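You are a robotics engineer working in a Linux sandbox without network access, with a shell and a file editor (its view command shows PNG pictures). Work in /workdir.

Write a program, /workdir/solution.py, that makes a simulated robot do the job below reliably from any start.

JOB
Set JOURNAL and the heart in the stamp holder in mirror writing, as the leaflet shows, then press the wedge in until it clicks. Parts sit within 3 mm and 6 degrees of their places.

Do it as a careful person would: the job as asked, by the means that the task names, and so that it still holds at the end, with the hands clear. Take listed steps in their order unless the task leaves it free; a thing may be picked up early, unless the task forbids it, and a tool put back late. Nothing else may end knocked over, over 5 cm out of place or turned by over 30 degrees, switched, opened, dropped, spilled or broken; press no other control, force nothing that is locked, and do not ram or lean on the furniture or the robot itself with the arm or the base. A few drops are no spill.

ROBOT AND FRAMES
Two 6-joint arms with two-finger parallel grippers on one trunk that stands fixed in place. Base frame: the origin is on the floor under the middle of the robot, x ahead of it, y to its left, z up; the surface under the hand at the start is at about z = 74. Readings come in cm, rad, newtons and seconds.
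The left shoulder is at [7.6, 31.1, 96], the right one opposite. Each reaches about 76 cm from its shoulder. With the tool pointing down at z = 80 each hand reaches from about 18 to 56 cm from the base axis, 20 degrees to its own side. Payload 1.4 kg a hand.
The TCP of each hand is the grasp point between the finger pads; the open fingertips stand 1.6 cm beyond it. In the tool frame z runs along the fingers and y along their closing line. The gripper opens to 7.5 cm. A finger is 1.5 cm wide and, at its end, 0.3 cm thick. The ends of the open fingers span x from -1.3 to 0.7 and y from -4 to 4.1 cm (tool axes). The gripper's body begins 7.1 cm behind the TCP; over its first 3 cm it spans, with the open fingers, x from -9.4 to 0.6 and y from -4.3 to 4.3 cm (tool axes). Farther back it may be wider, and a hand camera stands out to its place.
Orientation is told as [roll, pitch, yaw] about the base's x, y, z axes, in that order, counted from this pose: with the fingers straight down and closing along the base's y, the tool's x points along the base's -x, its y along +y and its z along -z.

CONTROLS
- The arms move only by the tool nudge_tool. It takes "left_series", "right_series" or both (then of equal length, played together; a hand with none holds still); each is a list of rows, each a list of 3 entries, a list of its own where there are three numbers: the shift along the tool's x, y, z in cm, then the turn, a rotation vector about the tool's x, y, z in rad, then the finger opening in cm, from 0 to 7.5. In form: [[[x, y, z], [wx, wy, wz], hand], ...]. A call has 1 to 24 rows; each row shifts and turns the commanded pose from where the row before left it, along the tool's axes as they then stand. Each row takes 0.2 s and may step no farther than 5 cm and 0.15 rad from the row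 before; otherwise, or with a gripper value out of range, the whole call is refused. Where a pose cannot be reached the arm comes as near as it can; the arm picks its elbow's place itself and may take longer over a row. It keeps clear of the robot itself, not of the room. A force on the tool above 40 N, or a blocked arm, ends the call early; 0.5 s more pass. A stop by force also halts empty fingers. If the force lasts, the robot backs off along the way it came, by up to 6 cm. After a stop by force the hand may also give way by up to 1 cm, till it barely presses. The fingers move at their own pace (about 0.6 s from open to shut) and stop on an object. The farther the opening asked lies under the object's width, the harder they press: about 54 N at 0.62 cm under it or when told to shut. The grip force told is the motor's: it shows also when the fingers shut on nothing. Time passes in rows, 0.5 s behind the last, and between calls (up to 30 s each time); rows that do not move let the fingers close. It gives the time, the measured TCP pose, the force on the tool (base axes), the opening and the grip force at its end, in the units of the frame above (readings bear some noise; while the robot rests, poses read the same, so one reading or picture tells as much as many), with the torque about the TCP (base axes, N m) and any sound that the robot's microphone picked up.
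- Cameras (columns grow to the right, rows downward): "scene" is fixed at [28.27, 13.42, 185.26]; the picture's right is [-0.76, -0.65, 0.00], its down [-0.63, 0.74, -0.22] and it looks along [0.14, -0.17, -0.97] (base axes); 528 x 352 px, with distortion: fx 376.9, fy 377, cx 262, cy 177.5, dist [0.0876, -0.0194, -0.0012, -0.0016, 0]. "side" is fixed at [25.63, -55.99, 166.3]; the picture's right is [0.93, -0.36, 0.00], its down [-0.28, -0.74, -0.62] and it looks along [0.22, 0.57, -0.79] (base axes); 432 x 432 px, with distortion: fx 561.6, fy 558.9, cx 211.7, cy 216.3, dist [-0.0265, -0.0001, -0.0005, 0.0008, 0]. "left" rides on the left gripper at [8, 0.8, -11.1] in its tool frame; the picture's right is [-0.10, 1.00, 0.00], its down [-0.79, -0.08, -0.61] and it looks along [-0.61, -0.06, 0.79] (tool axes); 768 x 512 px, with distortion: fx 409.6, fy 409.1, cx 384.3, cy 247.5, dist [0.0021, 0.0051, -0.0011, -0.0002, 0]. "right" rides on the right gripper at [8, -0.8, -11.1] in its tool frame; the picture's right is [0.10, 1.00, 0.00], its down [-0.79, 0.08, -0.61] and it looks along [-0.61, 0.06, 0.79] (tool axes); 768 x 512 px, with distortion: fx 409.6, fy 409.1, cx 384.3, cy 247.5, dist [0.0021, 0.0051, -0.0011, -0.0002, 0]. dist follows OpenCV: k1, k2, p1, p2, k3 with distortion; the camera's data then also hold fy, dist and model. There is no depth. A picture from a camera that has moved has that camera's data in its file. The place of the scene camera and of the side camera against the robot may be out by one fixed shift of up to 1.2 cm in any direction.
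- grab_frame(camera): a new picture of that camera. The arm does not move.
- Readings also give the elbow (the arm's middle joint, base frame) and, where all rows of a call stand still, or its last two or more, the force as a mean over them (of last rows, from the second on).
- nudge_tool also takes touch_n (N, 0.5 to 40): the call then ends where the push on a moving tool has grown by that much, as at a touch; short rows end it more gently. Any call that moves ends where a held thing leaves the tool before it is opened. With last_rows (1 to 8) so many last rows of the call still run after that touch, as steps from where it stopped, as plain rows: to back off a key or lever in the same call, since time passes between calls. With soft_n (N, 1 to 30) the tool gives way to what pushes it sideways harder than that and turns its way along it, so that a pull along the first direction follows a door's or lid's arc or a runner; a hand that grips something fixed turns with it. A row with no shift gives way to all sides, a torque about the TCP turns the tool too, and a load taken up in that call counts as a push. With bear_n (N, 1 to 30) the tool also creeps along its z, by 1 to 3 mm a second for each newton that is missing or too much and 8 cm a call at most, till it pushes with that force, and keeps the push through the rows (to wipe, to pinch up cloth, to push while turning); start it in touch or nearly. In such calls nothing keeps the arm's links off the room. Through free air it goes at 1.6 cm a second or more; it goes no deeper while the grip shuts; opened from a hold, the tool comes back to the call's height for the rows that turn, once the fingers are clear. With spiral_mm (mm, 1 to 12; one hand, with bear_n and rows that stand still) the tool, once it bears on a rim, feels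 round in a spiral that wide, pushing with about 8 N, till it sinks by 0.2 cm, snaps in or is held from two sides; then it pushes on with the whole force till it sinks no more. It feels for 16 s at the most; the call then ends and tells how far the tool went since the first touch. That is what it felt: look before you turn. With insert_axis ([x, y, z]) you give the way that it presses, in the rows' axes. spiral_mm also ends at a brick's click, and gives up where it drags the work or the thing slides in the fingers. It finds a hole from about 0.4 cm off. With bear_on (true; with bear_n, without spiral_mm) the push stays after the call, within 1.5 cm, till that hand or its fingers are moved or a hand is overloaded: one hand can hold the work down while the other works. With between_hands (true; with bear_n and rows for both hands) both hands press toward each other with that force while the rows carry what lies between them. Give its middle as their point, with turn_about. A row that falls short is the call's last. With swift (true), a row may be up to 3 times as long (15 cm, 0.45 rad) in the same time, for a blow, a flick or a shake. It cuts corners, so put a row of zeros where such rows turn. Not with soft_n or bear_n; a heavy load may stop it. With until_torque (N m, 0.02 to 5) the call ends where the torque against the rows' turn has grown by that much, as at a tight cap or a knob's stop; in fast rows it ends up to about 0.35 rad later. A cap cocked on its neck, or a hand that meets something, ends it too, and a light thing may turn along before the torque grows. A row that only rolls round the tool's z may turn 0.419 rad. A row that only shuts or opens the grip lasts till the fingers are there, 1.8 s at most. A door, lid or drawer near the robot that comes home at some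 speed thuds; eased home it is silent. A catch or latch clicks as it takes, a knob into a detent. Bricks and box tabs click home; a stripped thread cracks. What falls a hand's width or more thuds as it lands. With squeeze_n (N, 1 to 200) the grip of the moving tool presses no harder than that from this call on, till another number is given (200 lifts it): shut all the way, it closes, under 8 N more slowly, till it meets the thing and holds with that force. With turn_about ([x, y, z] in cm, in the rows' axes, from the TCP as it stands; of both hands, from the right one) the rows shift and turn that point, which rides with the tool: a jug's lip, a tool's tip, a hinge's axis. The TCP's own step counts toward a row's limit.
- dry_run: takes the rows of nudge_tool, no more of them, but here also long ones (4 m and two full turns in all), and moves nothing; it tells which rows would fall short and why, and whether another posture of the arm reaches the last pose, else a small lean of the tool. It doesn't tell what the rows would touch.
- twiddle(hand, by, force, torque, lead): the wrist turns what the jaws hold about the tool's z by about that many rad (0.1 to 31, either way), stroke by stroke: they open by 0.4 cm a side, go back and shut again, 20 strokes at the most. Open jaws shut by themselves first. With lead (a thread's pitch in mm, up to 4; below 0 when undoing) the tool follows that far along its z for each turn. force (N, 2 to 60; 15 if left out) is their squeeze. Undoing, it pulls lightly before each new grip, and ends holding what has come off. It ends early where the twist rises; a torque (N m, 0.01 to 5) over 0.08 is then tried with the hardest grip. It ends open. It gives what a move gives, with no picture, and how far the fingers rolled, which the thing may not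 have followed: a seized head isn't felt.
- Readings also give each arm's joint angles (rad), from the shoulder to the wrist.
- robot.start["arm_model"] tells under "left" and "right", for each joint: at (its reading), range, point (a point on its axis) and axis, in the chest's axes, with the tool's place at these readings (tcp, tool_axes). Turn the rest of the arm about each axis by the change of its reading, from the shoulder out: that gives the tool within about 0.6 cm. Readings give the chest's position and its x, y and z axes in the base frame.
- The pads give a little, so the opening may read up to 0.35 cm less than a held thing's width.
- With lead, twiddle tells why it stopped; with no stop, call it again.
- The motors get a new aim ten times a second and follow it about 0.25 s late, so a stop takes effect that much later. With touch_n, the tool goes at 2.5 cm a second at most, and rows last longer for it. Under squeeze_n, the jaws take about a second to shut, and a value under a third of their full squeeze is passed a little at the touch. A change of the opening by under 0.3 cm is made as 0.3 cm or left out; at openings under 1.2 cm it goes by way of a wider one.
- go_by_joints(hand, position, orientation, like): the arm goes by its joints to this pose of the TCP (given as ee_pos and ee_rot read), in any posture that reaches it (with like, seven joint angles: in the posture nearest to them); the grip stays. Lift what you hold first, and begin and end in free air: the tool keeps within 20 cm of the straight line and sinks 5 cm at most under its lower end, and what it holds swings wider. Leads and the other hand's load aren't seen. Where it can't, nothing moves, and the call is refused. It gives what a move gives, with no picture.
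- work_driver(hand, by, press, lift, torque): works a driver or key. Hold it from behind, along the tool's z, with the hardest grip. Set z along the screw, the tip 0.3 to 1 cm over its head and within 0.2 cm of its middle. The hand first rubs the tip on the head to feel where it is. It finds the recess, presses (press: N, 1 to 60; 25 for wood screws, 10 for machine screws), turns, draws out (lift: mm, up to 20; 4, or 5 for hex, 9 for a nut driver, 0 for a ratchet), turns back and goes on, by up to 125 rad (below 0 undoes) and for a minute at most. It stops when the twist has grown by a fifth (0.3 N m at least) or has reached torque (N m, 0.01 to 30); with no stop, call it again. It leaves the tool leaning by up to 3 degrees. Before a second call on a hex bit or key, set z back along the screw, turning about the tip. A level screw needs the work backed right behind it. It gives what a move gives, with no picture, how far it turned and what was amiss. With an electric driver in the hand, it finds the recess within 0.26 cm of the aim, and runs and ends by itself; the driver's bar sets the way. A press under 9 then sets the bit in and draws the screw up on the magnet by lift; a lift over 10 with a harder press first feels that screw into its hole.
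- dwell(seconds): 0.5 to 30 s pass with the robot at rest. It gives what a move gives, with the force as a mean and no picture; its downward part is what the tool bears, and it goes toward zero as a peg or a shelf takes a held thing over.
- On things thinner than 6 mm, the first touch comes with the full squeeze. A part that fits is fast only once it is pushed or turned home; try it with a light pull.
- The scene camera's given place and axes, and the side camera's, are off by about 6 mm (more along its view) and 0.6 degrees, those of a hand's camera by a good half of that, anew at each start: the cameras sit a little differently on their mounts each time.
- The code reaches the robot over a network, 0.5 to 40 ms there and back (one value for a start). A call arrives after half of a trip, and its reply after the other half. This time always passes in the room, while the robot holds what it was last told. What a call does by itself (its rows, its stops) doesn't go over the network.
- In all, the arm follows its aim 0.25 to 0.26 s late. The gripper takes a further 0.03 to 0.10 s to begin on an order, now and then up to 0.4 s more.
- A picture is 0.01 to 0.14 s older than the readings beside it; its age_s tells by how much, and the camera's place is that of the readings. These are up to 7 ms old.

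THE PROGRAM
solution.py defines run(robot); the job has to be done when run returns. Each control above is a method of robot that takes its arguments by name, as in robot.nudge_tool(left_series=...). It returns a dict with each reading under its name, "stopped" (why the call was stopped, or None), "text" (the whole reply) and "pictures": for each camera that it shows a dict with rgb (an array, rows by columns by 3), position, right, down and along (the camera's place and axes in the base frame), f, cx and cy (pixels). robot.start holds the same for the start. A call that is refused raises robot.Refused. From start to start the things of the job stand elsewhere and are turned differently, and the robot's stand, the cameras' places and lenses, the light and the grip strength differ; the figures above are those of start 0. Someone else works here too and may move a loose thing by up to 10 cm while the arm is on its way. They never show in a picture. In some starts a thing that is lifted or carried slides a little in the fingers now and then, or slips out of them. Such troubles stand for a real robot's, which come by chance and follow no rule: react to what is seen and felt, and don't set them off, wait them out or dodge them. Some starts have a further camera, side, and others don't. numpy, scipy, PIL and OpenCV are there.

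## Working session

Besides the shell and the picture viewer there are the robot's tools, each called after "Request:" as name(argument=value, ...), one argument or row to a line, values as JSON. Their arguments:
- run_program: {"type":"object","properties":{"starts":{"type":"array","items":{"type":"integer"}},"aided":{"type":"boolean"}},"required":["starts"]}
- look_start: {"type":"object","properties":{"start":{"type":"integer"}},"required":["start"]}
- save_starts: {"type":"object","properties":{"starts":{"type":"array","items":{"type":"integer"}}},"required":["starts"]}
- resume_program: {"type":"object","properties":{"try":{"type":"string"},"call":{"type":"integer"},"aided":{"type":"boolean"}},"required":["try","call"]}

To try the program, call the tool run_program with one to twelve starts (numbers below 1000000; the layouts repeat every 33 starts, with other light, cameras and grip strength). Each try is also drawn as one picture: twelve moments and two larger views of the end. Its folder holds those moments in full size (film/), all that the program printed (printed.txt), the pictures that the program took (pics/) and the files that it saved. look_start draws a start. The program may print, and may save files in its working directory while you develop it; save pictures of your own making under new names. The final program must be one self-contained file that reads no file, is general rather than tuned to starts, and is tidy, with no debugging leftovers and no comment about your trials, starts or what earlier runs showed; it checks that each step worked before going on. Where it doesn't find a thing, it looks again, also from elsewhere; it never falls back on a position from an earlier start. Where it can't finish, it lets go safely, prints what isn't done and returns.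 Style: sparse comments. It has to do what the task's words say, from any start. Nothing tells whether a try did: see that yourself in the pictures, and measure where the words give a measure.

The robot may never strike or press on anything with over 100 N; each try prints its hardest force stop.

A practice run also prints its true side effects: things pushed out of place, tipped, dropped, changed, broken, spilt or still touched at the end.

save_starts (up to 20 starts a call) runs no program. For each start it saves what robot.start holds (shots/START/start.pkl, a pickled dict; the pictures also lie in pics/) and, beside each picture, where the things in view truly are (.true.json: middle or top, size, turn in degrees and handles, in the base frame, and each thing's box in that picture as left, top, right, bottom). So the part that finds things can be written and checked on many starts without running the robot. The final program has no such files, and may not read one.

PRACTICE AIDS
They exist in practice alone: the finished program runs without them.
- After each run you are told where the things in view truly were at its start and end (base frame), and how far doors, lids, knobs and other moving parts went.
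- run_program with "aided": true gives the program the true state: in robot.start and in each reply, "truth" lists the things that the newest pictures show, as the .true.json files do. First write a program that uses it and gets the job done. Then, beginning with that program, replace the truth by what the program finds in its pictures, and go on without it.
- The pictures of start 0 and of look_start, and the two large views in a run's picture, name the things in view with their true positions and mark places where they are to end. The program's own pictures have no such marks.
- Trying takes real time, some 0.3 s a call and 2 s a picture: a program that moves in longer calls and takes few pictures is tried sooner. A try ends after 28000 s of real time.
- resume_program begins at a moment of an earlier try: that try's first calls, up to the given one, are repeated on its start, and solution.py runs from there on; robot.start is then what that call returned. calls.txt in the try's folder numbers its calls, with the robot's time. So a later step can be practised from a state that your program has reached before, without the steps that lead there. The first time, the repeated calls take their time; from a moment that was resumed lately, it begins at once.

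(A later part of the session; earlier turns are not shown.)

```bash
cd /workdir && cat src/p3.py src/p4.py
```

```text
class Arm:
    """One arm. 'Read' poses are the motors'; true poses have the estimated errors added."""
    DOUBT = np.array([0.02, 0.02, 0.025, 0.04, 0.04, 0.04, 1.0, 1.0, 1.0])
    WOBBLE = np.array([0.05, 0.05, 0.05, 0.003, 0.003, 0.003])
    PLAY = np.array([5.0, 8.5, 5.0, 5.0, 4.0, 3.8]) / 1000
    BACKLASH = 0.0025
    STIFFNESS = np.array([80, 80, 80, 10, 10, 10]) * 100.0

    def __init__(self, robot, side):
        self.robot, self.side = robot, side
        self.sign = 1 if side == 'left' else -1
        self.base = np.array([6.0, 30.0 * self.sign, 96.0])
        self.errors, self.play = np.zeros(15), self.PLAY
        self.held = self.grip = self.release = None
        self.parked = self.calibrated = self.carries = self.clicked = False
        self.swing = 0.0
        self.note(robot.start)
        self.command, self.order = self.read, min(7.5, self.opening)
        picture = Picture(robot.start['pictures'][side])
        self.tint, self.mount = picture.tint, invert(self.read) @ picture.pose
        self.calibrate(picture)

    def note(self, reply):
        self.reply, sign = reply, self.sign
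        swing, shoulder, _, elbow, wrist, side, roll = reply[self.side + '_joint angles']
        self.read = forward(self.base, [-sign * swing, shoulder, elbow, wrist,
                                        sign * (side - np.pi / 2), -sign * roll])
        self.read[:3, 3] += 0.75 * (reply[self.side + '_ee_pos'] - self.read[:3, 3])
        self.joints = backward(self.base, self.read)
        self.swing += np.clip(0, *(self.joints[0] - self.swing + np.array([-1, 1]) * self.BACKLASH))
        self.joints[0] = self.swing
        self.opening = reply[self.side + '_opening']
        self.clicked |= bool(re.search('heard:.*(snap|click)', reply['text']))
        if 'heard' in reply['text']: dbg('HEARD', re.findall('heard.*', reply['text']))  #D

    def calibrate(self, picture):
        """Finds how the camera sits from the outlines of the fingers."""
        edges = []
        for side in (-1, 1):
            line = (FINGER + (0, self.opening / 2, 0)) * (1, side, 1)
            edges += [(a, b)[::side] for a, b in zip(line, line[1:])]
        edges = apply(invert(self.mount), edges)
        picture.pose = np.eye(4)
        fit = Fit(picture, np.eye(4), variances(0.4, 0.4, 0.4, 0.004, 0.004, 0.004))
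        bright = picture.rgb.sum(2) / np.float32(1.7)
        for reach in (22, 14, 8, 4, 3, 2, 2):
            fit.step(bright, *sample(apply(fit.pose, edges), 0.25), reach)
        self.calibrated = fit.quality > 0.7
        if self.calibrated:
            self.mount = self.mount @ invert(fit.pose)

    def pose(self, errors=None):
        errors = self.errors if errors is None else errors
        T = forward(self.base + errors[6:9], self.joints + errors[:6] + droop(self.joints))
        return T @ frame(errors[9:12], errors[12:])

    def solve(self, T):
        T = T @ invert(frame(self.errors[9:12], self.errors[12:]))
        joints = backward(self.base + self.errors[6:9], T) - self.errors[:6]
        return joints - droop(joints)

    def leeway(self, T):
        """How far the joints stay from their limits at this true pose."""
        joints = self.solve(T)
        return min((joints - LOW).min(), (HIGH - joints).min())

    def lowest(self, T):
        points = [BULK] + [(FINGER + (0, self.opening / 2, 0)) * (1, side, 1) for side in (-1, 1)]
        if self.held:
            points.append(apply(invert(self.grip), self.held.corners))
        return apply(T, np.vstack(points))[:, 2].min()

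    def picture(self):
        data = self.robot.grab_frame(camera=self.side)['pictures'][self.side]
        picture = Picture(data, self.tint)
        if not self.calibrated and not self.held:
            self.calibrate(picture)
        self.mask(picture)
        return picture

    def mask(self, picture):
        picture.pose = self.mount
        heel = [[0.65, 0, -1.05], [-3, 0.1, -1.05]]
        root = [[x, y, -6] for x in (0.65, -6) for y in (0.1, 2.5)]
        for part in (np.r_[FINGER[1:6], heel], np.r_[FINGER[[0, 5, 6]], heel, root]):
            for side in (-1, 1):
                picture.cover((part + (0, self.opening / 2, 0)) * (1, side, 1), 3)
        picture.cover(np.array([[0.7, y, z] for y in (-7, 7) for z in (-5.7, -9)]))
        picture.pose = self.pose() @ self.mount

    def send(self, path, **options):
        """Runs through read poses; tells whether the arm got to the end."""
        self.parked = False
        rows = []
        for goal in path:
            start, way = self.command, offset(goal, self.command)
            count = int(max(np.linalg.norm(way[:3]) / 4.5, np.linalg.norm(way[3:]) / 0.14)) + 1
            for k in range(1, count + 1):
                target = displaced(start, way * k / count)
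                row = invert(self.command) @ target
                rows.append([row[:3, 3].tolist(), rotvec(row).tolist(), float(self.order)])
                self.command = self.command @ frame(*rows[-1][:2])
        for first in range(0, len(rows), 24):
            self.note(self.robot.nudge_tool(**{self.side + '_series': rows[first:first + 24]},
                                            **options))
            if self.reply['stopped'] or 'out of reach' in self.reply['text']:
                dbg('STOP', self.reply['stopped'], self.reply['text'][:300])
                self.command = self.read
                return False
        return True

    def follow(self, poses, free=True, **options):
        """Runs through true poses, each joint told ahead by what its friction holds it back."""
        joints = [self.joints] + [np.clip(self.solve(T), LOW - 0.03, HIGH + 0.03) for T in poses]
        ways = [np.clip((joints[k] - joints[max(0, k - 4)]) / 0.002, -1, 1) for k in range(len(joints))]
        path = [forward(self.base, q + self.play * way) for q, way in zip(joints[1:], ways[1:])]
        self.swing = next((q[0] for q in joints[::-1] if abs(q[0] - joints[-1][0]) > 0.008), self.swing)
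        if not self.send(path, **options):
            return False
        if free:
            short = joints[-1] - self.joints
            small = np.clip(short, -0.005, 0.005)
            self.command = forward(self.base, backward(self.base, self.command) - 0.9 * short + 0.55 * small)
            self.play = np.clip(self.play + 0.08 * ways[-1] * small, 0.3 * self.PLAY, 2.5 * self.PLAY)
        return True

    def line(self, T, pace=1.0, free=True, **options):
        """Goes straight to a true pose, by about pace cm a row and slower at the end."""
        start = self.pose()
        way = offset(T, start)
        count = int(np.linalg.norm(way[:3]) / pace) + 1
        parts = list((np.arange(count) + 1) / count)
        if count > 1:
            parts.insert(-1, 1 - 0.3 / count)
        return self.follow([displaced(start, way * part) for part in parts], free, **options)

    def settle(self, T, within, tries=4):
        """Corrects until the tool is that near T, along the tool's axes."""
        for left in range(tries, -1, -1):
            if (np.abs((invert(T) @ self.pose())[:3, 3]) < within).all():
                return True
            if not left or not self.line(T):
                return False

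    def bear(self, T, forces):
        """Presses straight down with the fingertips at a true pose, with each force in turn."""
        joints = self.solve(T)
        heights = [apply(forward(self.base, joints + 1e-3 * e), (0, 0, TIP))[2] for e in np.eye(7, 6)]
        levers = (np.array(heights[:6]) - heights[6]) / 1e-3
        return self.send([forward(self.base, joints - force * levers / self.STIFFNESS) for force in forces])

    def lifted(self, T):
        T = raised(T, max(0.0, SAFE - self.lowest(T)))
        inward = np.append(self.base[:2] - T[:2, 3], 0)
        for _ in range(30):
            if self.solve(T)[2] > LOW[2]:
                break
            T = displaced(T, 0.4 * inward / np.linalg.norm(inward))
        return T

    def travel(self, T):
        """Goes to a true pose over everything that stands on the table."""
        for _ in range(3):
            start, over = self.lifted(self.pose()), self.lifted(T)
            path = []
            if start[2, 3] - self.pose()[2, 3] > 0.5:
                way = offset(start, self.pose())
                path = [displaced(self.pose(), way * k) for k in (0.3, 0.65, 1, 1)]
            a, b = self.solve(start), self.solve(over)
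            way = offset(over, start)
            count = int(max(np.linalg.norm(way[:3]) / 3, np.abs(b - a).max() / 0.1)) + 2
            for k in range(1, count + 1):
                joints = a + (b - a) * k / count + self.errors[:6]
                path.append(self.lifted(forward(self.base + self.errors[6:9], joints)))
            way = offset(T, over)
            path += [displaced(over, way * k) for k in (0, 0.4, 0.75, 1) if way[2] < -0.3 or k == 1]
            held = self.held
            if self.follow(path) and np.abs(offset(T, self.pose())[:3]).max() < 1.5:
                return True
            if held and not self.holds():
                return False
        return False

    def fingers(self, opening):
        self.order = opening
        self.send([self.command])
        for _ in range(3):
            if opening == 0 or abs(self.opening - opening) < 0.35:
                break
            self.send([self.command])

    def holds(self):
        return self.order == 0 and self.opening > 0.5

    def park(self):
        if not self.parked:
            self.parked = self.travel(frame((24, 48 * self.sign, 92)) @ DOWN)


class Belief:
    """Kalman filter over the errors of both arms and the poses of the resting things."""
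    LOOSE = variances(20, 20, 0.03, 0.003, 0.003, 1.0)

    def __init__(self, arms, things):
        self.arms, self.things = arms, things
        self.slot = {arm: np.arange(15) + 15 * k for k, arm in enumerate(arms)}
        self.slot.update({thing: np.arange(6) + 30 + 6 * k for k, thing in enumerate(things)})
        self.cover = np.eye(30 + 6 * len(things))
        self.posture = {arm: arm.joints for arm in arms}
        for arm in arms:
            self.reset(self.slot[arm], variances(*arm.DOUBT, *arm.WOBBLE))

    def reset(self, slot, cover):
        self.cover[slot] = self.cover[:, slot] = 0
        self.cover[np.ix_(slot, slot)] = cover

    def loosen(self, thing, pose):
        thing.pose = pose
        self.reset(self.slot[thing], self.LOOSE)

    def nudge(self, thing):
        """Allows for a thing having been pushed a little."""
        slot = self.slot[thing]
        self.cover[slot, slot] += np.square([0.4, 0.4, 0, 0, 0, 0.04])

    def age(self, arm):
        """Lets the arm's errors wander, the more the farther it has moved."""
        slot = self.slot[arm]
        moved, self.posture[arm] = arm.joints - self.posture[arm], arm.joints
        arm.errors[9:] = 0
        self.reset(slot[9:], variances(*arm.WOBBLE))
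        self.cover[slot[:9], slot[:9]] += (0.012 * arm.DOUBT) ** 2
        self.cover[slot[:6], slot[:6]] += (0.003 * moved) ** 2

    @staticmethod
    def slopes(arm, errors):
        """How the tool shifts (at the base's origin) and turns with each error."""
        back = invert(arm.pose(errors))
        return np.array([offset(arm.pose(errors + 1e-3 * e) @ back, np.eye(4)) / 1e-3
                         for e in np.eye(15)]).T

    @staticmethod
    def at(slopes, place):
        return np.vstack([slopes[:3] + np.cross(slopes[3:].T, place).T, slopes[3:]])

    def doubt(self, arm, slopes, place):
        """Covariance of a resting thing's pose as this arm's camera would see it."""
        A = self.at(slopes, place)
        return (A @ self.cover[np.ix_(self.slot[arm], self.slot[arm])] @ A.T
                + variances(1, 1, 0.25, 0.01, 0.01, 0.2))

    def vagueness(self, thing, arm):
        """How ill the thing's place on the table is known from this arm's tool, in cm."""
        H = np.zeros((6, len(self.cover)))
        H[:, self.slot[arm]] = self.at(self.slopes(arm, arm.errors), thing.pose[:3, 3])
        H[:, self.slot[thing]] = -np.eye(6)
        return np.sqrt(np.trace((H @ self.cover @ H.T)[:2, :2]))

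    def update(self, arm, sightings):
        """Takes (thing, pose in the tool frame, covariance, pose if it has been moved).

        Returns the things whose sightings were credible.
        """
        def terms(thing, seen, slopes, change):
            T = arm.pose(arm.errors + change[self.slot[arm]]) @ seen
            H = np.zeros((6, len(change)))
            H[:, self.slot[arm]] = self.at(slopes, T[:3, 3])
            H[:, self.slot[thing]] = -np.eye(6)
            return offset(T, displaced(thing.pose, change[self.slot[thing]])), H

        def surprise(thing, seen, noise):
            gap, H = terms(thing, seen, slopes, change)
            return gap @ np.linalg.solve(H @ self.cover @ H.T + noise, gap)

        change = np.zeros(len(self.cover))
        slopes = self.slopes(arm, arm.errors)
        for thing, seen, noise, resting in sightings:
            if (thing.pose is None or abs(thing.pose[2, 3] - resting[2, 3]) > 0.25
                    or surprise(thing, seen, noise) > 25):
                self.loosen(thing, resting)
        for _ in range(2):
            taken = [sighting[:3] for sighting in sightings if surprise(*sighting[:3]) < 30]
            if 2 * len(taken) >= len(sightings):
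                break
            dbg('   SURPRISE', [(s[0].name, round(surprise(*s[:3]))) for s in sightings])
            self.cover[self.slot[arm][:9], self.slot[arm][:9]] += (0.3 * arm.DOUBT) ** 2
        if not taken:
            return []
        noise = np.zeros((6 * len(taken),) * 2)
        for k, sighting in enumerate(taken):
            noise[6 * k:6 * k + 6, 6 * k:6 * k + 6] = sighting[2]
        for _ in range(3):
            slopes = self.slopes(arm, arm.errors + change[self.slot[arm]])
            gaps, H = map(np.concatenate, zip(*[terms(thing, seen, slopes, change)
                                                for thing, seen, _ in taken]))
            gain = np.linalg.solve(H @ self.cover @ H.T + noise, H @ self.cover).T
            change = gain @ (H @ change - gaps)
        keep = np.eye(len(change)) - gain @ H
        self.cover = keep @ self.cover @ keep.T + gain @ noise @ gain.T
        for each in self.arms:
            each.errors = each.errors + change[self.slot[each]]
        for thing in self.things:
            if thing.pose is not None:
                thing.pose = displaced(thing.pose, change[self.slot[thing]])
        return [sighting[0] for sighting in taken]


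class Scene:
    """What the cameras have shown: the things, the free table and the arms' errors."""
    GRID = 2

    def __init__(self, robot, arms):
        self.robot, self.reader = robot, Reader()
        self.things = make_things()
        self.holder, self.wedge = self.things['holder'], self.things['wedge']
        self.belief = Belief(arms, list(self.things.values()))
        self.free = np.zeros(((ZONE[1] - ZONE[0]) * self.GRID).astype(int)[::-1], np.float32)
        self.clock = 0

    def fresh(self, thing):
        return thing.seen == self.clock

    def note_free(self, picture, weight, reach):
        rows, columns = np.indices(self.free.shape) / self.GRID
        x, y = ZONE[0] - picture.pose[:2, 3]
        shown = picture.plan(~picture.covered, TABLE, self.GRID) > 0.99
        shown &= np.hypot(columns + x, rows + y) < reach
        blue = picture.plan(blur(picture.blue, 1.5), TABLE, self.GRID)
        self.free += weight * shown * (blue - self.free)

    def overview(self):
        """Places and areas of the brown and dark patches that the fixed camera shows."""
        picture = Picture(self.robot.grab_frame(camera='scene')['pictures']['scene'])
        self.note_free(picture, 0.9, 200)
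        dark = picture.light < -1.0
        marks = picture.plan((picture.warmth > 0.55) | dark, TRAY + 1.5, 4) > 0.5
        return [(place, area) for place, area in blobs(marks, 4)
                if 0.8 < area < 130 and place[0] < ZONE[1, 0] - 3]

    def look(self, arm):
        self.clock += 1
        self.belief.age(arm)
        picture = arm.picture()
        slopes = self.belief.slopes(arm, arm.errors)
        if arm.held:
            self.inspect(arm, picture)

        def attempt(guess):
            return Fit(picture, guess, self.belief.doubt(arm, slopes, guess[:3, 3]))

        def learn(fits):
            sightings = []
            for thing, fit in fits.items():
                if fit:
                    pose, noise = fit.measurement(thing)
                    sightings.append((thing, invert(arm.pose()) @ pose, noise, fit.resting()))
            for thing in self.belief.update(arm, sightings):
                thing.seen, thing.seat = self.clock, None
            picture.pose = arm.pose() @ arm.mount
            self.note.update(fits)  #D

        self.note = {}  #D
        if arm.held is not self.holder:
            learn({self.holder: self.find_holder(picture, attempt)})
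        fits = self.find_blocks(picture, attempt, arm)
        if self.wedge.seat is not None and self.fresh(self.holder):
            self.check_wedge(picture)
        if arm.held is not self.wedge and self.wedge.seat is None:
            fits[self.wedge] = self.find_wedge(picture, attempt)
        learn(fits)
        for thing in self.seated():
            thing.pose = self.holder.pose @ thing.seat
        dbg(' look', arm.side, ' '.join(f'{t.name[:2]}{f.quality:.1f}' for t, f in self.note.items() if f), ' '.join(f'{t.name}@{t.seat[0, 3]:.2f},{t.seat[1, 3]:.2f}' for t in self.seated() if self.fresh(t)), 'w', arm.errors[9:12])
        self.note_free(picture, 0.5, 32)
        return picture

    def room(self, moved):
        """Distance of each table cell from whatever is in the way of the thing that is moved."""
        free = np.uint8(self.free > 0.5)
        free = cv2.morphologyEx(free, cv2.MORPH_CLOSE, np.ones((3, 3), np.uint8))
        for thing in sorted(self.things.values(), key=lambda thing: thing is not moved):
            if thing.pose is not None and thing.seat is None:
                cells = (apply(thing.pose, thing.corners)[:, :2] - ZONE[0]) * self.GRID
                hull = cv2.convexHull(cells.round().astype(np.int32))
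                cv2.fillConvexPoly(free, hull, int(thing is moved))
                if thing is moved:
                    cv2.polylines(free, [hull], True, 1, 3 * self.GRID)
        free[:, 0] = free[:, -1] = free[0] = free[-1] = 0
        return cv2.distanceTransform(free, cv2.DIST_L2, 5) / self.GRID

    def seated(self):
        return [thing for thing in self.things.values() if thing.seat is not None]

    def inspect(self, arm, picture):
        """Measures how the held thing sits in the fingers and hides it from other searches."""
        thing, tool = arm.held, arm.pose()
        pose, axis = tool @ invert(arm.grip), tool[:3, 1]
        # The jaws let it shift in their plane and swing about their closing line.
        swing = np.r_[np.cross(axis, pose[:3, 3] - apply(tool, PAD)), axis]
        play = 0.003 ** 2 * np.eye(6) + 0.04 ** 2 * np.outer(swing, swing)
        play[:3, :3] += 0.02 ** 2 * np.outer(axis, axis)
        if thing is self.holder or pose[2, 2] < 0.7:
            play[:3, :3] += 0.1 ** 2 * (np.eye(3) - np.outer(axis, axis))
            fit = Fit(picture, pose, play).edges(thing, (6, 3, 2))
        else:
            across = np.cross(axis, thing.middle(pose) - picture.pose[:3, 3])
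            slide = np.array([0, 0, -1]) if arm.carries else across / np.linalg.norm(across)
            shifts = np.arange(-0.21 if arm.carries else -0.69, 0.7, 0.03)
            scores = [max(picture.likeness(thing, displaced(pose, shift * slide + aside * axis))
                          for aside in (-0.05, 0, 0.05)) for shift in shifts]
            shift = shifts[np.argmax(scores)]
            dbg('  like', max(scores), shift, scores[np.abs(shifts).argmin()])
            if max(scores) > max(0.55, scores[np.abs(shifts).argmin()] + 0.1 * arm.carries):
                pose = displaced(pose, shift * slide)
            fit = Fit(picture, pose, play)
            fits = [fit.moved(displaced(pose, turn * swing)).edges(thing, (3, 2, 2)) for turn in (0, -0.1, 0.1)]
            fit = max(fits, key=lambda fit: fit.quality + 0.12 * (fit is fits[0]))
        dbg('  hand', thing.name, fit.quality, fit.count, offset(invert(tool) @ fit.pose, invert(arm.grip)))
        arm.grip = invert(fit.pose if fit.quality > 0.55 else pose) @ tool
        arm.carries = True
        picture.cover(apply(tool @ invert(arm.grip), thing.corners), 2)

    def find_holder(self, picture, attempt):
        holder = self.holder
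        cool = np.float32(200 * np.clip(0.7 - picture.warmth, 0, 0.5))
        around = np.array([[x, y, 0] for x in np.arange(-15, 16) / 5 for y in np.arange(-15, 16) / 5])

        def guesses():
            if holder.pose is not None:
                yield holder.pose
            yield from spot_holder(picture)

        def inside(pose):
            return [(thing, pose @ thing.seat) for thing in self.seated()]

        def best(fit, poses, weight):
            fits = [fit.moved(pose).edges(holder, (3, 2, 2), inside(pose)) for pose in poses]
            return max(fits, key=lambda fit: fit.agree.sum() / (fit.count + 10)
                       + weight * fit.contrast(holder, cool, [(0, 0, 0)])[0])

        for guess in guesses():
            fit = attempt(guess)
            contrast = fit.contrast(holder, cool, around) - 2 * np.linalg.norm(around, axis=1)
            if contrast.max() < 22:
                continue
            near = displaced(guess, around[contrast.argmax()])
            rough = fit.moved(near).outline(holder, cool, (9, 4), inside(near)).pose
            fit = best(fit, [guess] + [pose @ frame((0, y, 0)) for pose in (near, rough)
                                       for y in (0, -0.3, 0.3)], 0.01)
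            level = fit.resting()
            fit = best(fit, [fit.pose] + [level @ frame((x / 5, 0, 0)) for x in range(-4, 5)], 0)
            ends = fit.agree[np.abs(fit.along @ fit.pose[:3, 1]) > 1]
            if len(ends) < 14:
                fit.blind = 3 * fit.pose[:3, 0]
            spots = apply(fit.pose, [[x, y, RIM] for x in (7.5, 7.9) for y in (-0.6, 0, 0.6)])
            spots = spots[fit.visible(spots, inside(fit.pose))]
            red = len(spots) < 3 or picture.share(picture.red, spots) > 0.4
            fit.shade = fit.contrast(holder, cool, [(0, 0, 0)])[0]  #D
            if fit.count > 10: dbg('   holder', fit.quality, fit.count, 'ends', ends.sum(), len(ends), red, contrast.max(), fit.shade)  #D
            if fit.quality > 0.5 and fit.count > 35 and red and (len(ends) < 14 or ends.mean() > 0.5):
                return fit
        return None

    def tray_heading(self, place, poses):
        """The way that the blocks around a place are turned."""
        near = [(np.linalg.norm(T[:2, 3] - place), heading(T)) for T in poses if T[2, 2] > 0.9]
        near = [np.exp(1j * yaw) / (4 + gap) for gap, yaw in near if gap < 14]
        return np.angle(sum(near)) if near else None

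    def support(self, picture, place):
        """Height of what a thing at this place stands on."""
        turns = np.linspace(0, 2 * np.pi, 24, endpoint=False)
        around = np.c_[place + 2.2 * np.c_[np.cos(turns), np.sin(turns)], np.full(24, TABLE)]
        return TABLE if picture.share(picture.blue, around) > 0.4 else TRAY

    def find_blocks(self, picture, attempt, arm):
        """Fits of the blocks that stand loose; those in the holder get their seats."""
        holder, eye, height = self.holder, picture.pose[:3, 3], TRAY + FACE
        located = self.fresh(holder) and self.belief.vagueness(holder, arm) < 0.25
        faces = self.reader.read(picture, height)
        plain = [flat(*place, 0, yaw) for name, place, yaw, _ in faces if name not in 'ONS']
        fits = {}
        for name, place, yaw, _ in faces:
            thing, ray = self.things[name], np.append(place, height) - eye
            if thing is arm.held or (thing.seat is not None and not located):
                continue
            if name in 'ONS':
                known = thing.pose is not None and thing.pose[2, 2] > 0.9
                usual = heading(thing.pose) if known else self.tray_heading(place, plain)
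                if usual is None:
                    continue
                yaw += np.pi * (abs(wrap(yaw - usual)) > np.pi / 2)
            if located:
                origin, way = apply(invert(holder.pose), eye), ray @ holder.pose[:3, :3]
                x, y, _ = origin + way * (FLOOR + FACE - origin[2]) / way[2]
                if abs(x) < SLOT_END and abs(y) < HALF_WIDTH:
                    thing.seat, thing.seen = flat(x, y, FLOOR, yaw - heading(holder.pose)), self.clock
                    continue
            foot = self.support(picture, place)
            place = (eye + ray * (foot + FACE - eye[2]) / ray[2])[:2]
            fit = attempt(flat(*place, foot, yaw)).edges(thing, (3, 2, 2))
            if fit.quality > 0.5 and fit.count > 25:
                fits[thing] = fit
        return fits

    def check_wedge(self, picture):
        """Looks whether the wedge's grey top is where it was set."""
        top = [[x, y, 2.3] for x in (-0.35, 0, 0.35) for y in (-0.5, 0, 0.5)]
        top = apply(self.holder.pose @ self.wedge.seat, top)
        if picture.shows(top).sum() > 5:
            dbg('   wedge top', picture.share((picture.warmth < 0.55) & (picture.light < -0.3), top))
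            if picture.share((picture.warmth < 0.55) & (picture.light < -0.3), top) > 0.5:
                self.wedge.seen = self.clock
            else:
                self.wedge.seat = None

    def find_wedge(self, picture, attempt):
        wedge = self.wedge
        bright = np.float32(150 * np.exp(np.minimum(picture.light, 0.2)))
        guesses = [flat(*place, self.support(picture, place), yaw)
                   for place in spot_wedge(picture) for yaw in np.arange(6) * np.pi / 6]
        if wedge.pose is not None:
            guesses.append(wedge.pose)
        best, top = None, 1.95
        for guess in guesses:
            rough = attempt(guess).outline(wedge, bright, (6, 3, 2, 2))
            if rough.quality > 0.45 and rough.count > 25:
                fit = rough.moved(rough.pose).edges(wedge, (2, 2))
                score = rough.quality + fit.quality + picture.likeness(wedge, fit.pose) - 0.01 * fit.strain()
                if score > top:
                    best, top = fit, score
        if best and wedge.pose is not None and best.pose[:2, 0] @ wedge.pose[:2, 0] < 0:
            best.pose, best.guess = (T @ flat(0, 0, 0, np.pi) for T in (best.pose, best.guess))
        if best: dbg('   wedge', top, best.pose[:3, 3])  #D
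        return best
```

```bash
cd /workdir && cat src/p5.py
```

```text
class Grip:
    """A way to hold a thing: the tool's pose in the thing's frame and the jaws' openings."""

    def __init__(self, arm, tool, span, cost, turn=0.0):
        self.arm, self.tool, self.span, self.cost = arm, tool, span, cost
        self.turn = flat(0, 0, 0, turn)
        self.opening = None


def leaning(yaw, tilt, pad):
    """Tool pose with the middle of the pads at a point; a positive tilt lowers the camera."""
    return (flat(*pad, yaw) @ DOWN @ frame(turn=(0, -tilt, 0))) @ frame(-PAD)


def finger_points(opening):
    return np.array([[x, side * (opening / 2 + y), z]
                     for z, back, thick in ((TIP, -0.47, 0.28), (1.0, -1.1, 0.4), (0.3, -1.7, 0.52),
                                            (-0.6, -2.5, 0.68), (-1.7, -3.5, 1.0))
                     for x in np.linspace(back, 0.62, 5) for y in (0, thick) for side in (-1, 1)])


class Job:
    STANDOFF = frame((-0.8, 0, -7.2))

    def __init__(self, robot):
        self.robot = robot
        self.arms = [Arm(robot, side) for side in ('left', 'right')]
        self.scene = Scene(robot, self.arms)
        self.things, self.holder, self.wedge = self.scene.things, self.scene.holder, self.scene.wedge
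        self.locked = False

    def use(self, arm):
        for other in self.arms:
            if other is not arm:
                other.park()

    def nearer(self, place):
        return min(self.arms, key=lambda arm: np.linalg.norm(arm.base[:2] - place[:2]))

    def view(self, arm, place, distance=23, roll=None):
        """Looks down on a place as steeply as the arm can."""
        point = np.append(place[:2], TRAY + 1.5)
        azimuth = np.arctan2(*(point - arm.base)[1::-1])
        ray = np.array([-0.39, 0, 0.92])
        options = []
        for yaw, lean, pitch, more in itertools.product(
                np.arange(-4, 5) * 0.4, (0, 0.2, 0.4, 0.6), (-0.2, 0, 0.2), (0, 4, 9, 15)):
            T = (frame(turn=(0, 0, azimuth)) @ frame(turn=(0, -lean, 0)) @ flat(0, 0, 0, yaw)
                 @ DOWN @ frame(turn=(0, pitch, 0)))
            T[:3, 3] = point - T[:3, :3] @ (arm.mount[:3, 3] + (distance + more) * ray)
            if arm.leeway(T) > 0.1 and T[0, 3] > 22 and arm.lowest(T) > SAFE + 1.5:
                turn = 0.1 * np.abs(arm.solve(T) - arm.joints).max() if roll is None else abs(yaw - roll)
                options.append((np.arccos(-T[2, :3] @ ray) ** 2 + 0.04 * more + 0.4 * turn, T))
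        if options:
            self.use(arm)
            arm.order = arm.order if arm.held else 7.5
            arm.travel(min(options, key=lambda option: option[0])[1])
            self.scene.look(arm)

    def survey(self):
        """Looks at each tray from several sides, which also shows the arms' errors."""
        for arm in self.arms:
            arm.park()
        marks = self.scene.overview()
        dbg('marks', [(p.round(), round(a)) for p, a in marks])
        for arm in self.arms:
            small = [place for place, area in marks if area < 25 and self.nearer(place) is arm]
            middle = np.median(small, axis=0) if len(small) > 2 else np.array([49, 23 * arm.sign])
            for roll in (0, 1.2 * arm.sign, -1.2 * arm.sign):
                self.view(arm, middle, 25, roll)
                known = [thing.pose[:2, 3] for thing in self.things.values()
                         if thing is not self.holder and thing.pose is not None
                         and np.linalg.norm(thing.pose[:2, 3] - middle) < 17]
                if known:
                    middle = np.mean(known, axis=0)

    def find(self, thing):
        """Looks for a thing where it was, then at unexplained patches, then all over."""
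        def places():
            if thing.pose is not None:
                yield thing.middle()[:2], 22
            for arm in self.arms:
                arm.park()
            others = [other.middle()[:2] for other in self.things.values()
                      if other is not thing and other.pose is not None]
            size = 70 if thing is self.holder else 5
            for place, area in sorted(self.scene.overview(), key=lambda m: abs(np.log(m[1] / size)))[:20]:
                if size / 6 < area < size * 6 and all(np.linalg.norm(place - p) > 2.5 for p in others):
                    yield place, 22
            for y, x in itertools.product((34, 17, 0, -17, -34), (30, 47, 64)):
                yield np.array([x, y]), 27

        for place, distance in places():
            dbg('find', thing.name, place)
            for roll in (None, 1.2, -1.2)[:3 if distance < 25 else 1]:
                self.view(self.nearer(place), place, distance, roll)
                if self.scene.fresh(thing):
                    return
        raise Failure(f'cannot find the {thing.name}')

    def clear(self, T, opening, thing):
        """Whether the hand at this pose stays off the table and the other things."""
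        bulk = apply(T, BULK)
        if bulk[:, 2].min() < TABLE + 1.9:
            return False
        fingers = apply(T, finger_points(opening))
        for other in self.things.values():
            if other is not thing and other.pose is not None:
                low = bulk[bulk[:, 2] < apply(other.pose, other.corners)[:, 2].max() + 0.6]
                if other.gap(fingers) < 0.15 or other.gap(low) < 4:
                    return False
        return True

    def usable(self, grip, thing, pose):
        """Whether the grip can be made or undone with the thing at this pose."""
        T, arm = pose @ grip.tool, grip.arm
        if min(arm.leeway(P) for P in (T, raised(T, 2.5), T @ self.STANDOFF)) < 0.03:
            return None
        for play in (1.6, 1.1, 0.7):
            if self.clear(T, grip.span + play, thing):
                return grip.span + play
        return None

    def setting_grips(self, thing):
        """Upright grips that leave the side towards the red end free of the fingers."""
        width, _, top = thing.size
        for arm, turn in itertools.product(self.arms, (0, np.pi)[:1 + (thing is self.wedge)]):
            for yaw, back in ((0, 1.2), (np.pi, 0.8)):
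                tool = flat(width / 2 - back, 0, max(top - 1.1, 1.3) + TIP, yaw) @ DOWN
                yield Grip(arm, flat(0, 0, 0, turn) @ tool, DEPTH, 0.2 * (yaw == 0), turn)

    def moving_grips(self, thing, pose):
        """Any firm grips, leaning ones too."""
        tilts = (0, 0.2, 0.35, 0.5, 0.6, 0.68, 0.74, 0.8)
        for arm, tilt, turn in itertools.product(self.arms, tilts, (0, np.pi)):
            if thing is self.holder:
                for x in (0, -2.5, 2.5, -5, 5, -7.2, 7.2):
                    yield Grip(arm, leaning(turn, tilt, (x, 0, 1.45)), 2 * HALF_WIDTH,
                               tilt + abs(x) / 12)
                for x in (-7.6, 7.6) if tilt > 0.45 else ():
                    tool = leaning(turn + np.pi / 2, tilt, (x, 0, 0))
                    tip = apply(tool, (0.6, 0, TIP))
                    yield Grip(arm, displaced(tool, (0, -tip[1], RIM - 0.72 - tip[2])),
                               HALF_LENGTH - SLOT_END, tilt + 2)
            else:
                for across, span in ((0, DEPTH), (np.pi / 2, thing.size[0])):
                    yield Grip(arm, leaning(turn + across, tilt, (0, 0, thing.size[2] - 0.7)), span, tilt)

    def choose(self, thing, pose, grips):
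        """The usable ones of these grips, the easiest first."""
        usable = []
        for grip in grips:
            grip.opening = self.usable(grip, thing, pose)
            if grip.opening:
                leeway = grip.arm.leeway(pose @ grip.tool)
                grip.cost += max(0, 0.25 - leeway) + 0.5 * (grip.span + 1.6 - grip.opening)
                grip.cost += 0.1 * (grip.arm is not self.nearer(pose[:3, 3]))
                usable.append(grip)
        return sorted(usable, key=lambda grip: grip.cost)

    def fits(self, thing, pose, room, margin):
        line = np.linspace(-1, 1, 9)[:, None] * (max(0, thing.size[0] - thing.size[1]) / 2, 0, 0)
        return read_plan(room, Scene.GRID, apply(pose, line)).min() > margin

    def resting_places(self, thing, near):
        """Free poses on the table, those near a given place first."""
        room = self.scene.room(thing)
        spots = np.array(list(itertools.product(np.arange(25, 56, 2.0), np.arange(-42, 43, 2.0))))
        free = read_plan(room, Scene.GRID, spots)
        cost = np.linalg.norm(spots - near[:2], axis=1) - 3 * np.minimum(free, 6)
        for spot in [spots[k] for k in np.argsort(cost) if free[k] > 3.4][:120]:
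            poses = [flat(*spot, TABLE, yaw) for yaw in np.arange(24) * np.pi / 12]
            yield [pose for pose in poses if self.fits(thing, pose, room, 3.4)]

    def detour(self, thing, near, onward):
        """A grip and a resting place from which the thing can be taken in a better way."""
        grips = self.choose(thing, thing.pose, self.moving_grips(thing, thing.pose))
        for grip in grips[:12]:
            arm, options = grip.arm, []
            for poses in self.resting_places(thing, near):
                for pose in poses:
                    then = self.usable(grip, thing, pose) and onward(pose)
                    if then:
                        leeway = min(arm.leeway(pose @ grip.tool), then.arm.leeway(pose @ then.tool), 0.45)
                        turn = abs(arm.solve(pose @ grip.tool)[5] - arm.solve(thing.pose @ grip.tool)[5])
                        far = np.linalg.norm(pose[:2, 3] - near[:2])
                        options.append((then.cost - 2 * leeway + 0.05 * turn + 0.02 * far, pose))
                if len(options) > 60:
                    break
            if options:
                return grip, min(options, key=lambda option: option[0])[1]
        raise Failure(f'cannot get hold of the {thing.name}')

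    def pick(self, thing, grip):
        """Takes the thing; false if it is not where it was expected or was missed."""
        arm, scene = grip.arm, self.scene
        expected = thing.pose
        dbg('PICK', thing.name, arm.side, thing.pose[:3, 3], heading(thing.pose), 'tilt', np.arccos(-grip.tool[2, 2]), 'span', grip.span, 'at', grip.tool[:3, 3])
        self.use(arm)
        arm.order = min(7.5, grip.span + 3.2)
        arm.travel(thing.pose @ grip.tool @ self.STANDOFF)
        scene.look(arm)
        if not scene.fresh(thing):
            self.find(thing)
            return False
        moved = offset(thing.pose, expected)
        if (np.linalg.norm(moved[:3]) > 1.5 or np.linalg.norm(moved[3:]) > 0.2
                or arm.leeway(thing.pose @ grip.tool) < 0):
            return False
        T = thing.pose @ grip.tool
        arm.order = grip.opening
        near = T @ frame((0.3, 0, -2.3))
        arm.line(near, 1.5)
        arm.settle(near, (0.2, 0.15, 0.3), 3)
        if not arm.line(T, 0.7, False):
            return False
        if np.linalg.norm(offset(T, arm.pose())[:3]) > 0.6:
            dbg(' blocked', (invert(T) @ arm.pose())[:3, 3])
            arm.line(T @ self.STANDOFF, 1.5)
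            return False
        arm.settle(T, (0.12, 0.15, 0.12), 3)
        dbg(' at grip', (invert(T) @ arm.pose())[:3, 3])
        before = arm.pose()
        arm.fingers(0)
        before = displaced(before, offset(arm.pose(), before) * (0.5, 0.5, 1, 0, 0, 0))
        dbg(' shut', arm.opening, (invert(T) @ arm.pose())[:3, 3])
        scene.belief.loosen(thing, thing.pose)
        if abs(arm.opening - grip.span + 0.1) > 0.3:
            arm.fingers(grip.opening)
            arm.line(T @ self.STANDOFF, 1.5)
            return False
        # The jaws centre the thing and square it; along them it stays where it was.
        slip = offset(invert(before) @ thing.pose, invert(grip.tool)) * (1, 0, 1, 0, 1, 0)
        centre = invert(before) @ T
        slip[[0, 2]] = centre[[0, 2], 3]
        arm.held, arm.grip = thing, invert(frame(slip[:3], slip[3:]) @ invert(grip.tool))
        arm.release, arm.carries, thing.seat = grip.opening, False, None
        scene.look(arm)
        return True

    def lost(self, arm):
        """Notes where a thing has left the fingers, if it has."""
        if arm.held is None:
            return True
        if arm.holds():
            return False
        thing = arm.held
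        place = thing.middle(arm.pose() @ invert(arm.grip))
        print(f'the {thing.name} slipped out of the fingers')
        self.scene.belief.loosen(thing, flat(*place[:2], TABLE, heading(arm.pose() @ invert(arm.grip))))
        arm.held = None
        self.find(thing)
        return True

    def let_go(self, arm):
        thing = arm.held
        pose = arm.pose() @ invert(arm.grip)
        arm.fingers(arm.release)
        arm.held = None
        return thing, pose

    def put(self, arm, pose):
        """Sets the held thing down on the table."""
        dbg('PUT', arm.held.name, pose[:3, 3], heading(pose))
        arm.travel(raised(pose @ arm.grip, 2.2))
        if self.lost(arm):
            return
        self.scene.look(arm)
        T = raised(pose @ arm.grip, 0.05)
        arm.line(T, 0.6, False)
        arm.settle(T, (0.3, 0.3, 0.15), 1)
        if self.lost(arm):
            return
        thing, held = self.let_go(arm)
        self.scene.belief.loosen(thing, flat(*held[:2, 3], TABLE, heading(held)))
        arm.line(arm.pose() @ frame((0, 0, -2.5)), 0.8)
        arm.order = min(7.5, arm.order + 1.6)
        arm.line(T @ self.STANDOFF, 1.5)
        self.scene.look(arm)
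        if not self.scene.fresh(thing):
            self.find(thing)

    def workable(self, pose):
        """Whether both hands can stand upright over the whole slot."""
        return all(arm.leeway(pose @ flat(x, 0, z, yaw) @ DOWN) > 0.15
                   for arm, yaw in zip(self.arms, (0, np.pi)) for x in (-7, 7) for z in (4, 9))

    def bring_holder(self):
        holder = self.holder

        def direct(pose, grips):
            options = [(grip.cost + 0.3 * max(0, 0.3 - grip.arm.leeway(goal @ grip.tool)) + cost, grip, goal)
                       for grip in self.choose(holder, pose, grips)[:25] for cost, goal in goals
                       if self.usable(grip, holder, goal)]
            return min(options, key=lambda option: option[0])[1:] if options else (None, None)

        def onward(pose):
            return direct(pose, [grip for grip in self.moving_grips(holder, pose) if grip.cost == 0])[0]

        for _ in range(9):
            if holder.pose is None:
                self.find(holder)
            if self.workable(holder.pose):
                return
            room = self.scene.room(holder)
            goals = [(0.05 * np.hypot(x - 28, y) + abs(turn), flat(x, y, TABLE, turn - np.pi / 2))
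                     for x in np.arange(24, 46, 2) for y in np.arange(-9, 10, 3) for turn in (-0.2, 0, 0.2)]
            goals = [(cost, goal) for cost, goal in sorted(goals, key=lambda goal: goal[0])
                     if self.fits(holder, goal, room, 3.6) and self.workable(goal)][:5]
            if not goals:
                raise Failure('no room for the holder within reach')
            grip, goal = direct(holder.pose, self.moving_grips(holder, holder.pose))
            if grip is None or grip.cost > 2:
                first = self.detour(holder, goals[0][1][:3, 3], onward)
                if grip is None or first[0].cost < grip.cost - 1:
                    grip, goal = first
            if self.pick(holder, grip):
                self.put(grip.arm, goal)
        raise Failure('cannot bring the holder within reach')

    def seat_for(self, thing):
        """The thing's place in the holder's frame."""
        before = LINE[:LINE.index(thing.name)] if thing is not self.wedge else LINE
        end = SLOT_END - sum(WIDTHS[name] for name in before)
        x = (end - SLOT_END) / 2 if thing is self.wedge else end - thing.size[0] / 2
        return frame((x, 0, FLOOR))

    def sits(self, thing):
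        if thing.seat is None:
            return False
        wrong = offset(thing.seat, self.seat_for(thing))
        return abs(wrong[0]) < 0.6 and np.linalg.norm(wrong[3:]) < 0.3

    def set_piece(self, thing):
        def direct(pose):
            goal = self.holder.pose @ self.seat_for(thing)
            for grip in self.choose(thing, pose, self.setting_grips(thing)):
                T = goal @ grip.turn @ grip.tool
                if min(grip.arm.leeway(raised(T, z)) for z in (0, 5)) > 0.05:
                    return grip
            return None

        for _ in range(10):
            if thing.pose is None:
                self.find(thing)
            if self.sits(thing):
                return
            self.bring_holder()
            grip = direct(thing.pose)
            if grip:
                if self.pick(thing, grip):
                    self.insert(thing, grip)
            else:
                near = 0.4 * thing.pose[:3, 3] + 0.6 * self.holder.pose[:3, 3]
                grip, rest = self.detour(thing, near, direct)
                if self.pick(thing, grip):
                    self.put(grip.arm, rest)
        raise Failure(f'cannot set the {thing.name}')

    def insert(self, thing, grip):
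        """Lowers the held piece into the slot, slides it up to the others and lets go."""
        scene, holder, arm = self.scene, self.holder, grip.arm
        home = self.seat_for(thing)[0, 3]

        def tool(x, height):
            return holder.pose @ frame((x, 0, height)) @ grip.turn @ arm.grip

        def standing():
            return (invert(holder.pose) @ arm.pose() @ invert(arm.grip))[:3, 3]

        def lower(x, height, pace):
            arm.line(tool(x, height), pace, False)
            dbg('  lower', height, standing() - (x, 0, height), arm.reply[arm.side + '_wrist_force'])
            return standing()[2] < height + 0.27 and arm.holds()

        for _ in range(5):
            # From here the end of the holder on the camera's side is in the picture.
            held = grip.turn @ arm.grip
            self.use(arm)
            scene.belief.nudge(holder)
            arm.travel(tool(np.sign(held[0, 0]) * 3.6 - held[0, 3], RIM + 2.6))
            if self.lost(arm):
                return
            scene.look(arm)
            dbg('INSERT', thing.name, standing(), scene.belief.vagueness(holder, arm))
            if not scene.fresh(holder) or scene.belief.vagueness(holder, arm) > 0.3:
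                self.find(holder)
                continue
            if min(arm.leeway(tool(home, z)) for z in (FLOOR, RIM + 2)) < 0:
                return self.set_aside(arm)
            front = min([SLOT_END] + [other.seat[0, 3] - other.size[0] / 2 for other in scene.seated()])
            x = over = max(front - thing.size[0] / 2 - 0.9, (front - SLOT_END) / 2)
            if thing is self.wedge:
                # It comes down beside the line and moves up to it, so it cannot catch on the heart.
                over, x = min(front - 1.3, home - 0.6), home + 0.35
            arm.line(tool(over, RIM + 2.0), 1.5)
            arm.settle(tool(over, RIM + 2.0), (0.12, 0.15, 0.3), 3)
            if lower(over, RIM + 0.75, 0.4):
                scene.look(arm)
                dbg('  hover', standing() - (over, 0, 0))
                arm.line(tool(over, RIM + 0.58), 0.2)
                arm.line(tool(x, RIM + 0.53), 0.15)
                arm.settle(tool(x, RIM + 0.53), (0.12, 0.06, 0.3), 3)
                dbg('  ready', standing() - (x, 0, 0))
                if any(lower(x, RIM - 0.5, 0.25) for _ in range(3)):
                    break
            if self.lost(arm):
                return
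        else:
            raise Failure(f'the {thing.name} does not go into the slot')
        for _ in range(3 * (thing is not self.wedge)):
            arm.line(tool(home + 0.35, RIM - 0.5), 0.25, False)
            if standing()[0] > home + 0.2:
                break
        dbg('  slid', standing() - (home, 0, 0), arm.reply[arm.side + '_wrist_force'])
        lower(standing()[0], max(FLOOR, RIM + 0.15 - (arm.grip[2, 3] - TIP)), 0.2)
        if self.lost(arm):
            return
        self.let_go(arm)
        thing.seat = frame((home, 0, FLOOR))
        thing.pose = holder.pose @ thing.seat
        scene.belief.nudge(holder)
        T = arm.pose()
        arm.line(raised(T, 1.6), 0.6)
        arm.order = 5.5
        arm.line(T @ self.STANDOFF, 1.5)
        scene.look(arm)
        if not scene.fresh(thing):
            self.find(thing)

    def press(self):
        """Presses on the wedge with shut fingers until it clicks."""
        scene, holder = self.scene, self.holder
        seat = self.seat_for(self.wedge)

        def tool(yaw, height):
            return holder.pose @ flat(seat[0, 3] - 0.2, 0, height + TIP, yaw) @ DOWN @ frame((-0.06, 0, 0))

        arm, yaw = max(itertools.product(self.arms, (np.pi / 2, -np.pi / 2)),
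                       key=lambda way: min(way[0].leeway(tool(way[1], 3)), 0.3) + 0.01 * way[0].sign)
        self.use(arm)
        arm.order, arm.clicked = 0, False
        scene.belief.nudge(holder)
        arm.travel(tool(yaw, 6.0))
        scene.look(arm)
        if not scene.fresh(holder) or scene.belief.vagueness(holder, arm) > 0.3:
            self.find(holder)
            return False
        if self.wedge.seat is None or arm.leeway(tool(yaw, 3)) < 0:
            return False
        arm.line(tool(yaw, 4.1), 0.6)
        arm.settle(tool(yaw, 4.1), (0.15, 0.08, 0.2))
        arm.line(tool(yaw, 3.35), 0.3, False)
        for force in range(12, 41, 4):
            if not arm.bear(tool(yaw, 3.2), np.arange(2 if force == 12 else force - 2, force + 1, 2)):
                break
            dbg('  press', force, apply(invert(holder.pose) @ arm.pose(), (0.06, 0, TIP)), arm.reply[arm.side + '_wrist_force'], arm.clicked)
            if arm.clicked:
                arm.bear(tool(yaw, 3.2), np.linspace(force, 0, 6))
                break
        arm.line(tool(yaw, 6.0), 0.7)
        return arm.clicked

    def work(self):
        self.survey()
        for _ in range(4):
            for name in LINE + ['wedge']:
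                self.set_piece(self.things[name])
            if self.press():
                self.locked = True
                break
        self.view(self.nearer(self.holder.pose[:3, 3]), self.holder.pose[:3, 3], 20)

    def undone(self):
        steps = [f'set the {name}' for name in LINE + ['wedge'] if not self.sits(self.things[name])]
        return steps + ['press the wedge in'] * (not self.locked)

    def set_aside(self, arm):
        """Puts what the hand holds on a free part of the table."""
        thing = arm.held
        for poses in self.resting_places(thing, arm.pose()[:3, 3]):
            pose = max(poses, key=lambda pose: arm.leeway(pose @ arm.grip), default=None)
            if pose is not None and arm.leeway(pose @ arm.grip) > 0.05:
                return self.put(arm, pose)

    def withdraw(self):
        for arm in self.arms:
            if arm.held:
                with contextlib.suppress(Failure):
                    self.set_aside(arm)
            arm.park()


def run(robot):
    job = Job(robot)
    try:
        job.work()
    except (Failure, robot.Refused) as trouble:
        print('stopped:', trouble)
    job.withdraw()
    print('not done: ' + ', '.join(job.undone()) if job.undone() else 'done')
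```

```bash
cd /workdir && ls runs | tail -15; grep -e STOP -e press -A1 runs/023_start59/dbg.txt | cut -c1-420 | head -40; for r in runs/023_*; do echo $r $(grep -e 'PUT holder' $r/dbg.txt | tail -1 | cut -c1-90) $(grep -e '  press' $r/dbg.txt | tail -1 | cut -c1-120); done; cat dev/shim.py
```

```text
022_start18
022_start20
022_start24
022_start5
023_start39
023_start5
023_start54
023_start55
023_start59
023_start60
023_start61
023_start63
023_start64
023_start65
024_start0
264   press 12 [-6.5  -0.02  3.24] [0.4, -1.0, 11.8] False
265   press 16 [-6.54 -0.05  3.14] [0.3, -1.2, 16.3] False
266   press 20 [-6.57 -0.07  3.11] [-0.6, -1.5, 18.3] False
267 STOP None time_s: 409.5
left_ee_pos: [26.7, 1.09, 79.1]
--
275   press 12 [-6.65 -0.15  3.26] [0.1, -2.3, 11.6] False
276   press 16 [-6.67 -0.2   3.18] [-0.6, 1.4, 15.4] False
277   press 20 [-6.73 -0.24  3.11] [-1.4, 0.4, 18.8] False
278 STOP None time_s: 422.5
left_ee_pos: [26.04, 3.0, 79.08]
--
287   press 12 [-6.73 -0.19  3.23] [-0.2, -0.1, 13.5] False
288   press 16 [-6.76 -0.21  3.14] [1.2, -0.2, 18.3] False
289   press 20 [-6.82 -0.23  3.1 ] [-0.1, 0.1, 20.6] False
290 STOP None time_s: 435.6
left_ee_pos: [25.7, 4.94, 78.97]
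--
297   press 12 [-6.75 -0.27  3.24] [-0.1, -0.3, 14.5] False
298   press 16 [-6.79 -0.31  3.16] [1.1, -0.9, 18.5] False
299   press 20 [-6.82 -0.31  3.09] [0.3, -0.8, 20.8] False
300 STOP None time_s: 447.2
left_ee_pos: [25.37, 6.18, 78.92]
runs/023_start39 41 PUT holder [28. 0. 74.] -1.57 280 press 20 [-6.48 -0.01 3.15] [1.7, -1.7, 19.1] True
runs/023_start5 25 PUT holder [28. 0. 74.] -1.57 324 press 20 [-6.46 0.04 3.05] [-0.1, 0.6, 18.4] True
runs/023_start54 47 PUT holder [28. 0. 74.] -1.57 317 press 28 [-6.58 0.03 3.07] [-1.8, 1.1, 25.3] True
runs/023_start55 39 PUT holder [28. 0. 74.] -1.57 299 press 12 [-6.49 0.09 3.18] [-0.7, 0.2, 11.7] True
runs/023_start59 24 PUT holder [28. 0. 74.] -1.57 299 press 20 [-6.82 -0.31 3.09] [0.3, -0.8, 20.8] False
runs/023_start60 40 PUT holder [28. 0. 74.] -1.57 266 press 16 [-6.55 -0.04 3.11] [0.5, -1.5, 15.2] True
runs/023_start61 26 PUT holder [28. 0. 74.] -1.57 256 press 12 [-6.36 0.01 3.16] [1.8, -1.2, 12.4] True
runs/023_start63 36 PUT holder [30. 0. 74.] -1.57 266 press 20 [-6.5 0.03 3.05] [-0.3, -0.4, 20.3] True
runs/023_start64 28 PUT holder [28. 0. 74.] -1.57 348 press 36 [-6.91 -0.51 2.59] [1.8, -1.8, 32.4] False
runs/023_start65 31 PUT holder [28. 0. 74.] -1.57 354 press 24 [-6.57 -0.05 3.08] [-0.4, 0.8, 22.5] True


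import pickle as _pk, traceback as _tb, time as _tm
np.set_printoptions(suppress=True, precision=2, linewidth=200)
_LOG = []; _OUT = []
def dbg(*a):
    _OUT.append(f'{len(_LOG)-1:3d} ' + ' '.join(f'{x:.2f}' if isinstance(x, (float, np.floating)) else str(x) for x in a))
    if _ECHO: print(_OUT[-1])
_ECHO = False
class _Rec:
    def __init__(s, r):
        s._r = r; s.start = r.start; s.Refused = r.Refused; _LOG.append(('start', {}, s._slim(r.start)))
    def _slim(s, x):
        x = dict(x)
        if x.get('pictures'): x['pictures'] = {k: {a: b for a, b in v.items() if a != 'rgb'} for k, v in x['pictures'].items()}
        return x
    def __getattr__(s, n):
        def f(**k):
            x = getattr(s._r, n)(**k); _LOG.append((n, k, s._slim(x))); return x
        return f
_run = run
def run(robot):
    t0 = _tm.time()
    try: _run(_Rec(robot))
    except Exception: print(_tb.format_exc()[-1200:])
    _pk.dump(_LOG, open('log.pkl', 'wb')); open('dbg.txt', 'w').write('\n'.join(_OUT) + '\n')
    print('calls', len(_LOG), 'real', round(_tm.time() - t0))
_init0 = _Rec.__init__
def _init(s, r):
    _init0(s, r)
    if 'left' not in (r.start.get('pictures') or {}) or 'right' not in r.start['pictures']:
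        s.start = dict(r.dwell(seconds=0.5)); s.start['pictures'] = {c: r.grab_frame(camera=c)['pictures'][c] for c in ('left', 'right')}
_Rec.__init__ = _init
_SNAP = {}
_look0 = Scene.look
def _look(s, arm, *a, **k):
    _SNAP[len(_LOG)] = dict(side=arm.side, clock=s.clock, cover=s.belief.cover.astype(np.float32),
        arms=[{n: (getattr(getattr(x, n), 'name', None) if n == 'held' else copy.copy(getattr(x, n))) for n in vars(x) if n not in ('robot', 'reply')} for x in s.belief.arms],
        things={n: {m: getattr(t, m) for m in vars(t) if m not in ('edges', 'boxes', 'corners', 'size', 'name')} for n, t in s.things.items()})
    return _look0(s, arm, *a, **k)
Scene.look = _look
_run1 = run
def run(robot):
    _run1(robot); _pk.dump(_SNAP, open('snap.pkl', 'wb'))
def restore(robot, folder, idx):
    """A Job in the state just before the picture of call idx."""
    snap = _pk.load(open(folder + '/snap.pkl', 'rb'))[idx]
    job = Job(robot)
    job.scene.clock, job.scene.belief.cover = snap['clock'], snap['cover'].astype(float)
    for n, d in snap['things'].items(): vars(job.things[n]).update(d)
    for arm, d in zip(job.arms, snap['arms']):
        vars(arm).update(d); arm.held = job.things.get(d['held'])
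    return job, job.arms[snap['side'] == 'right']
```

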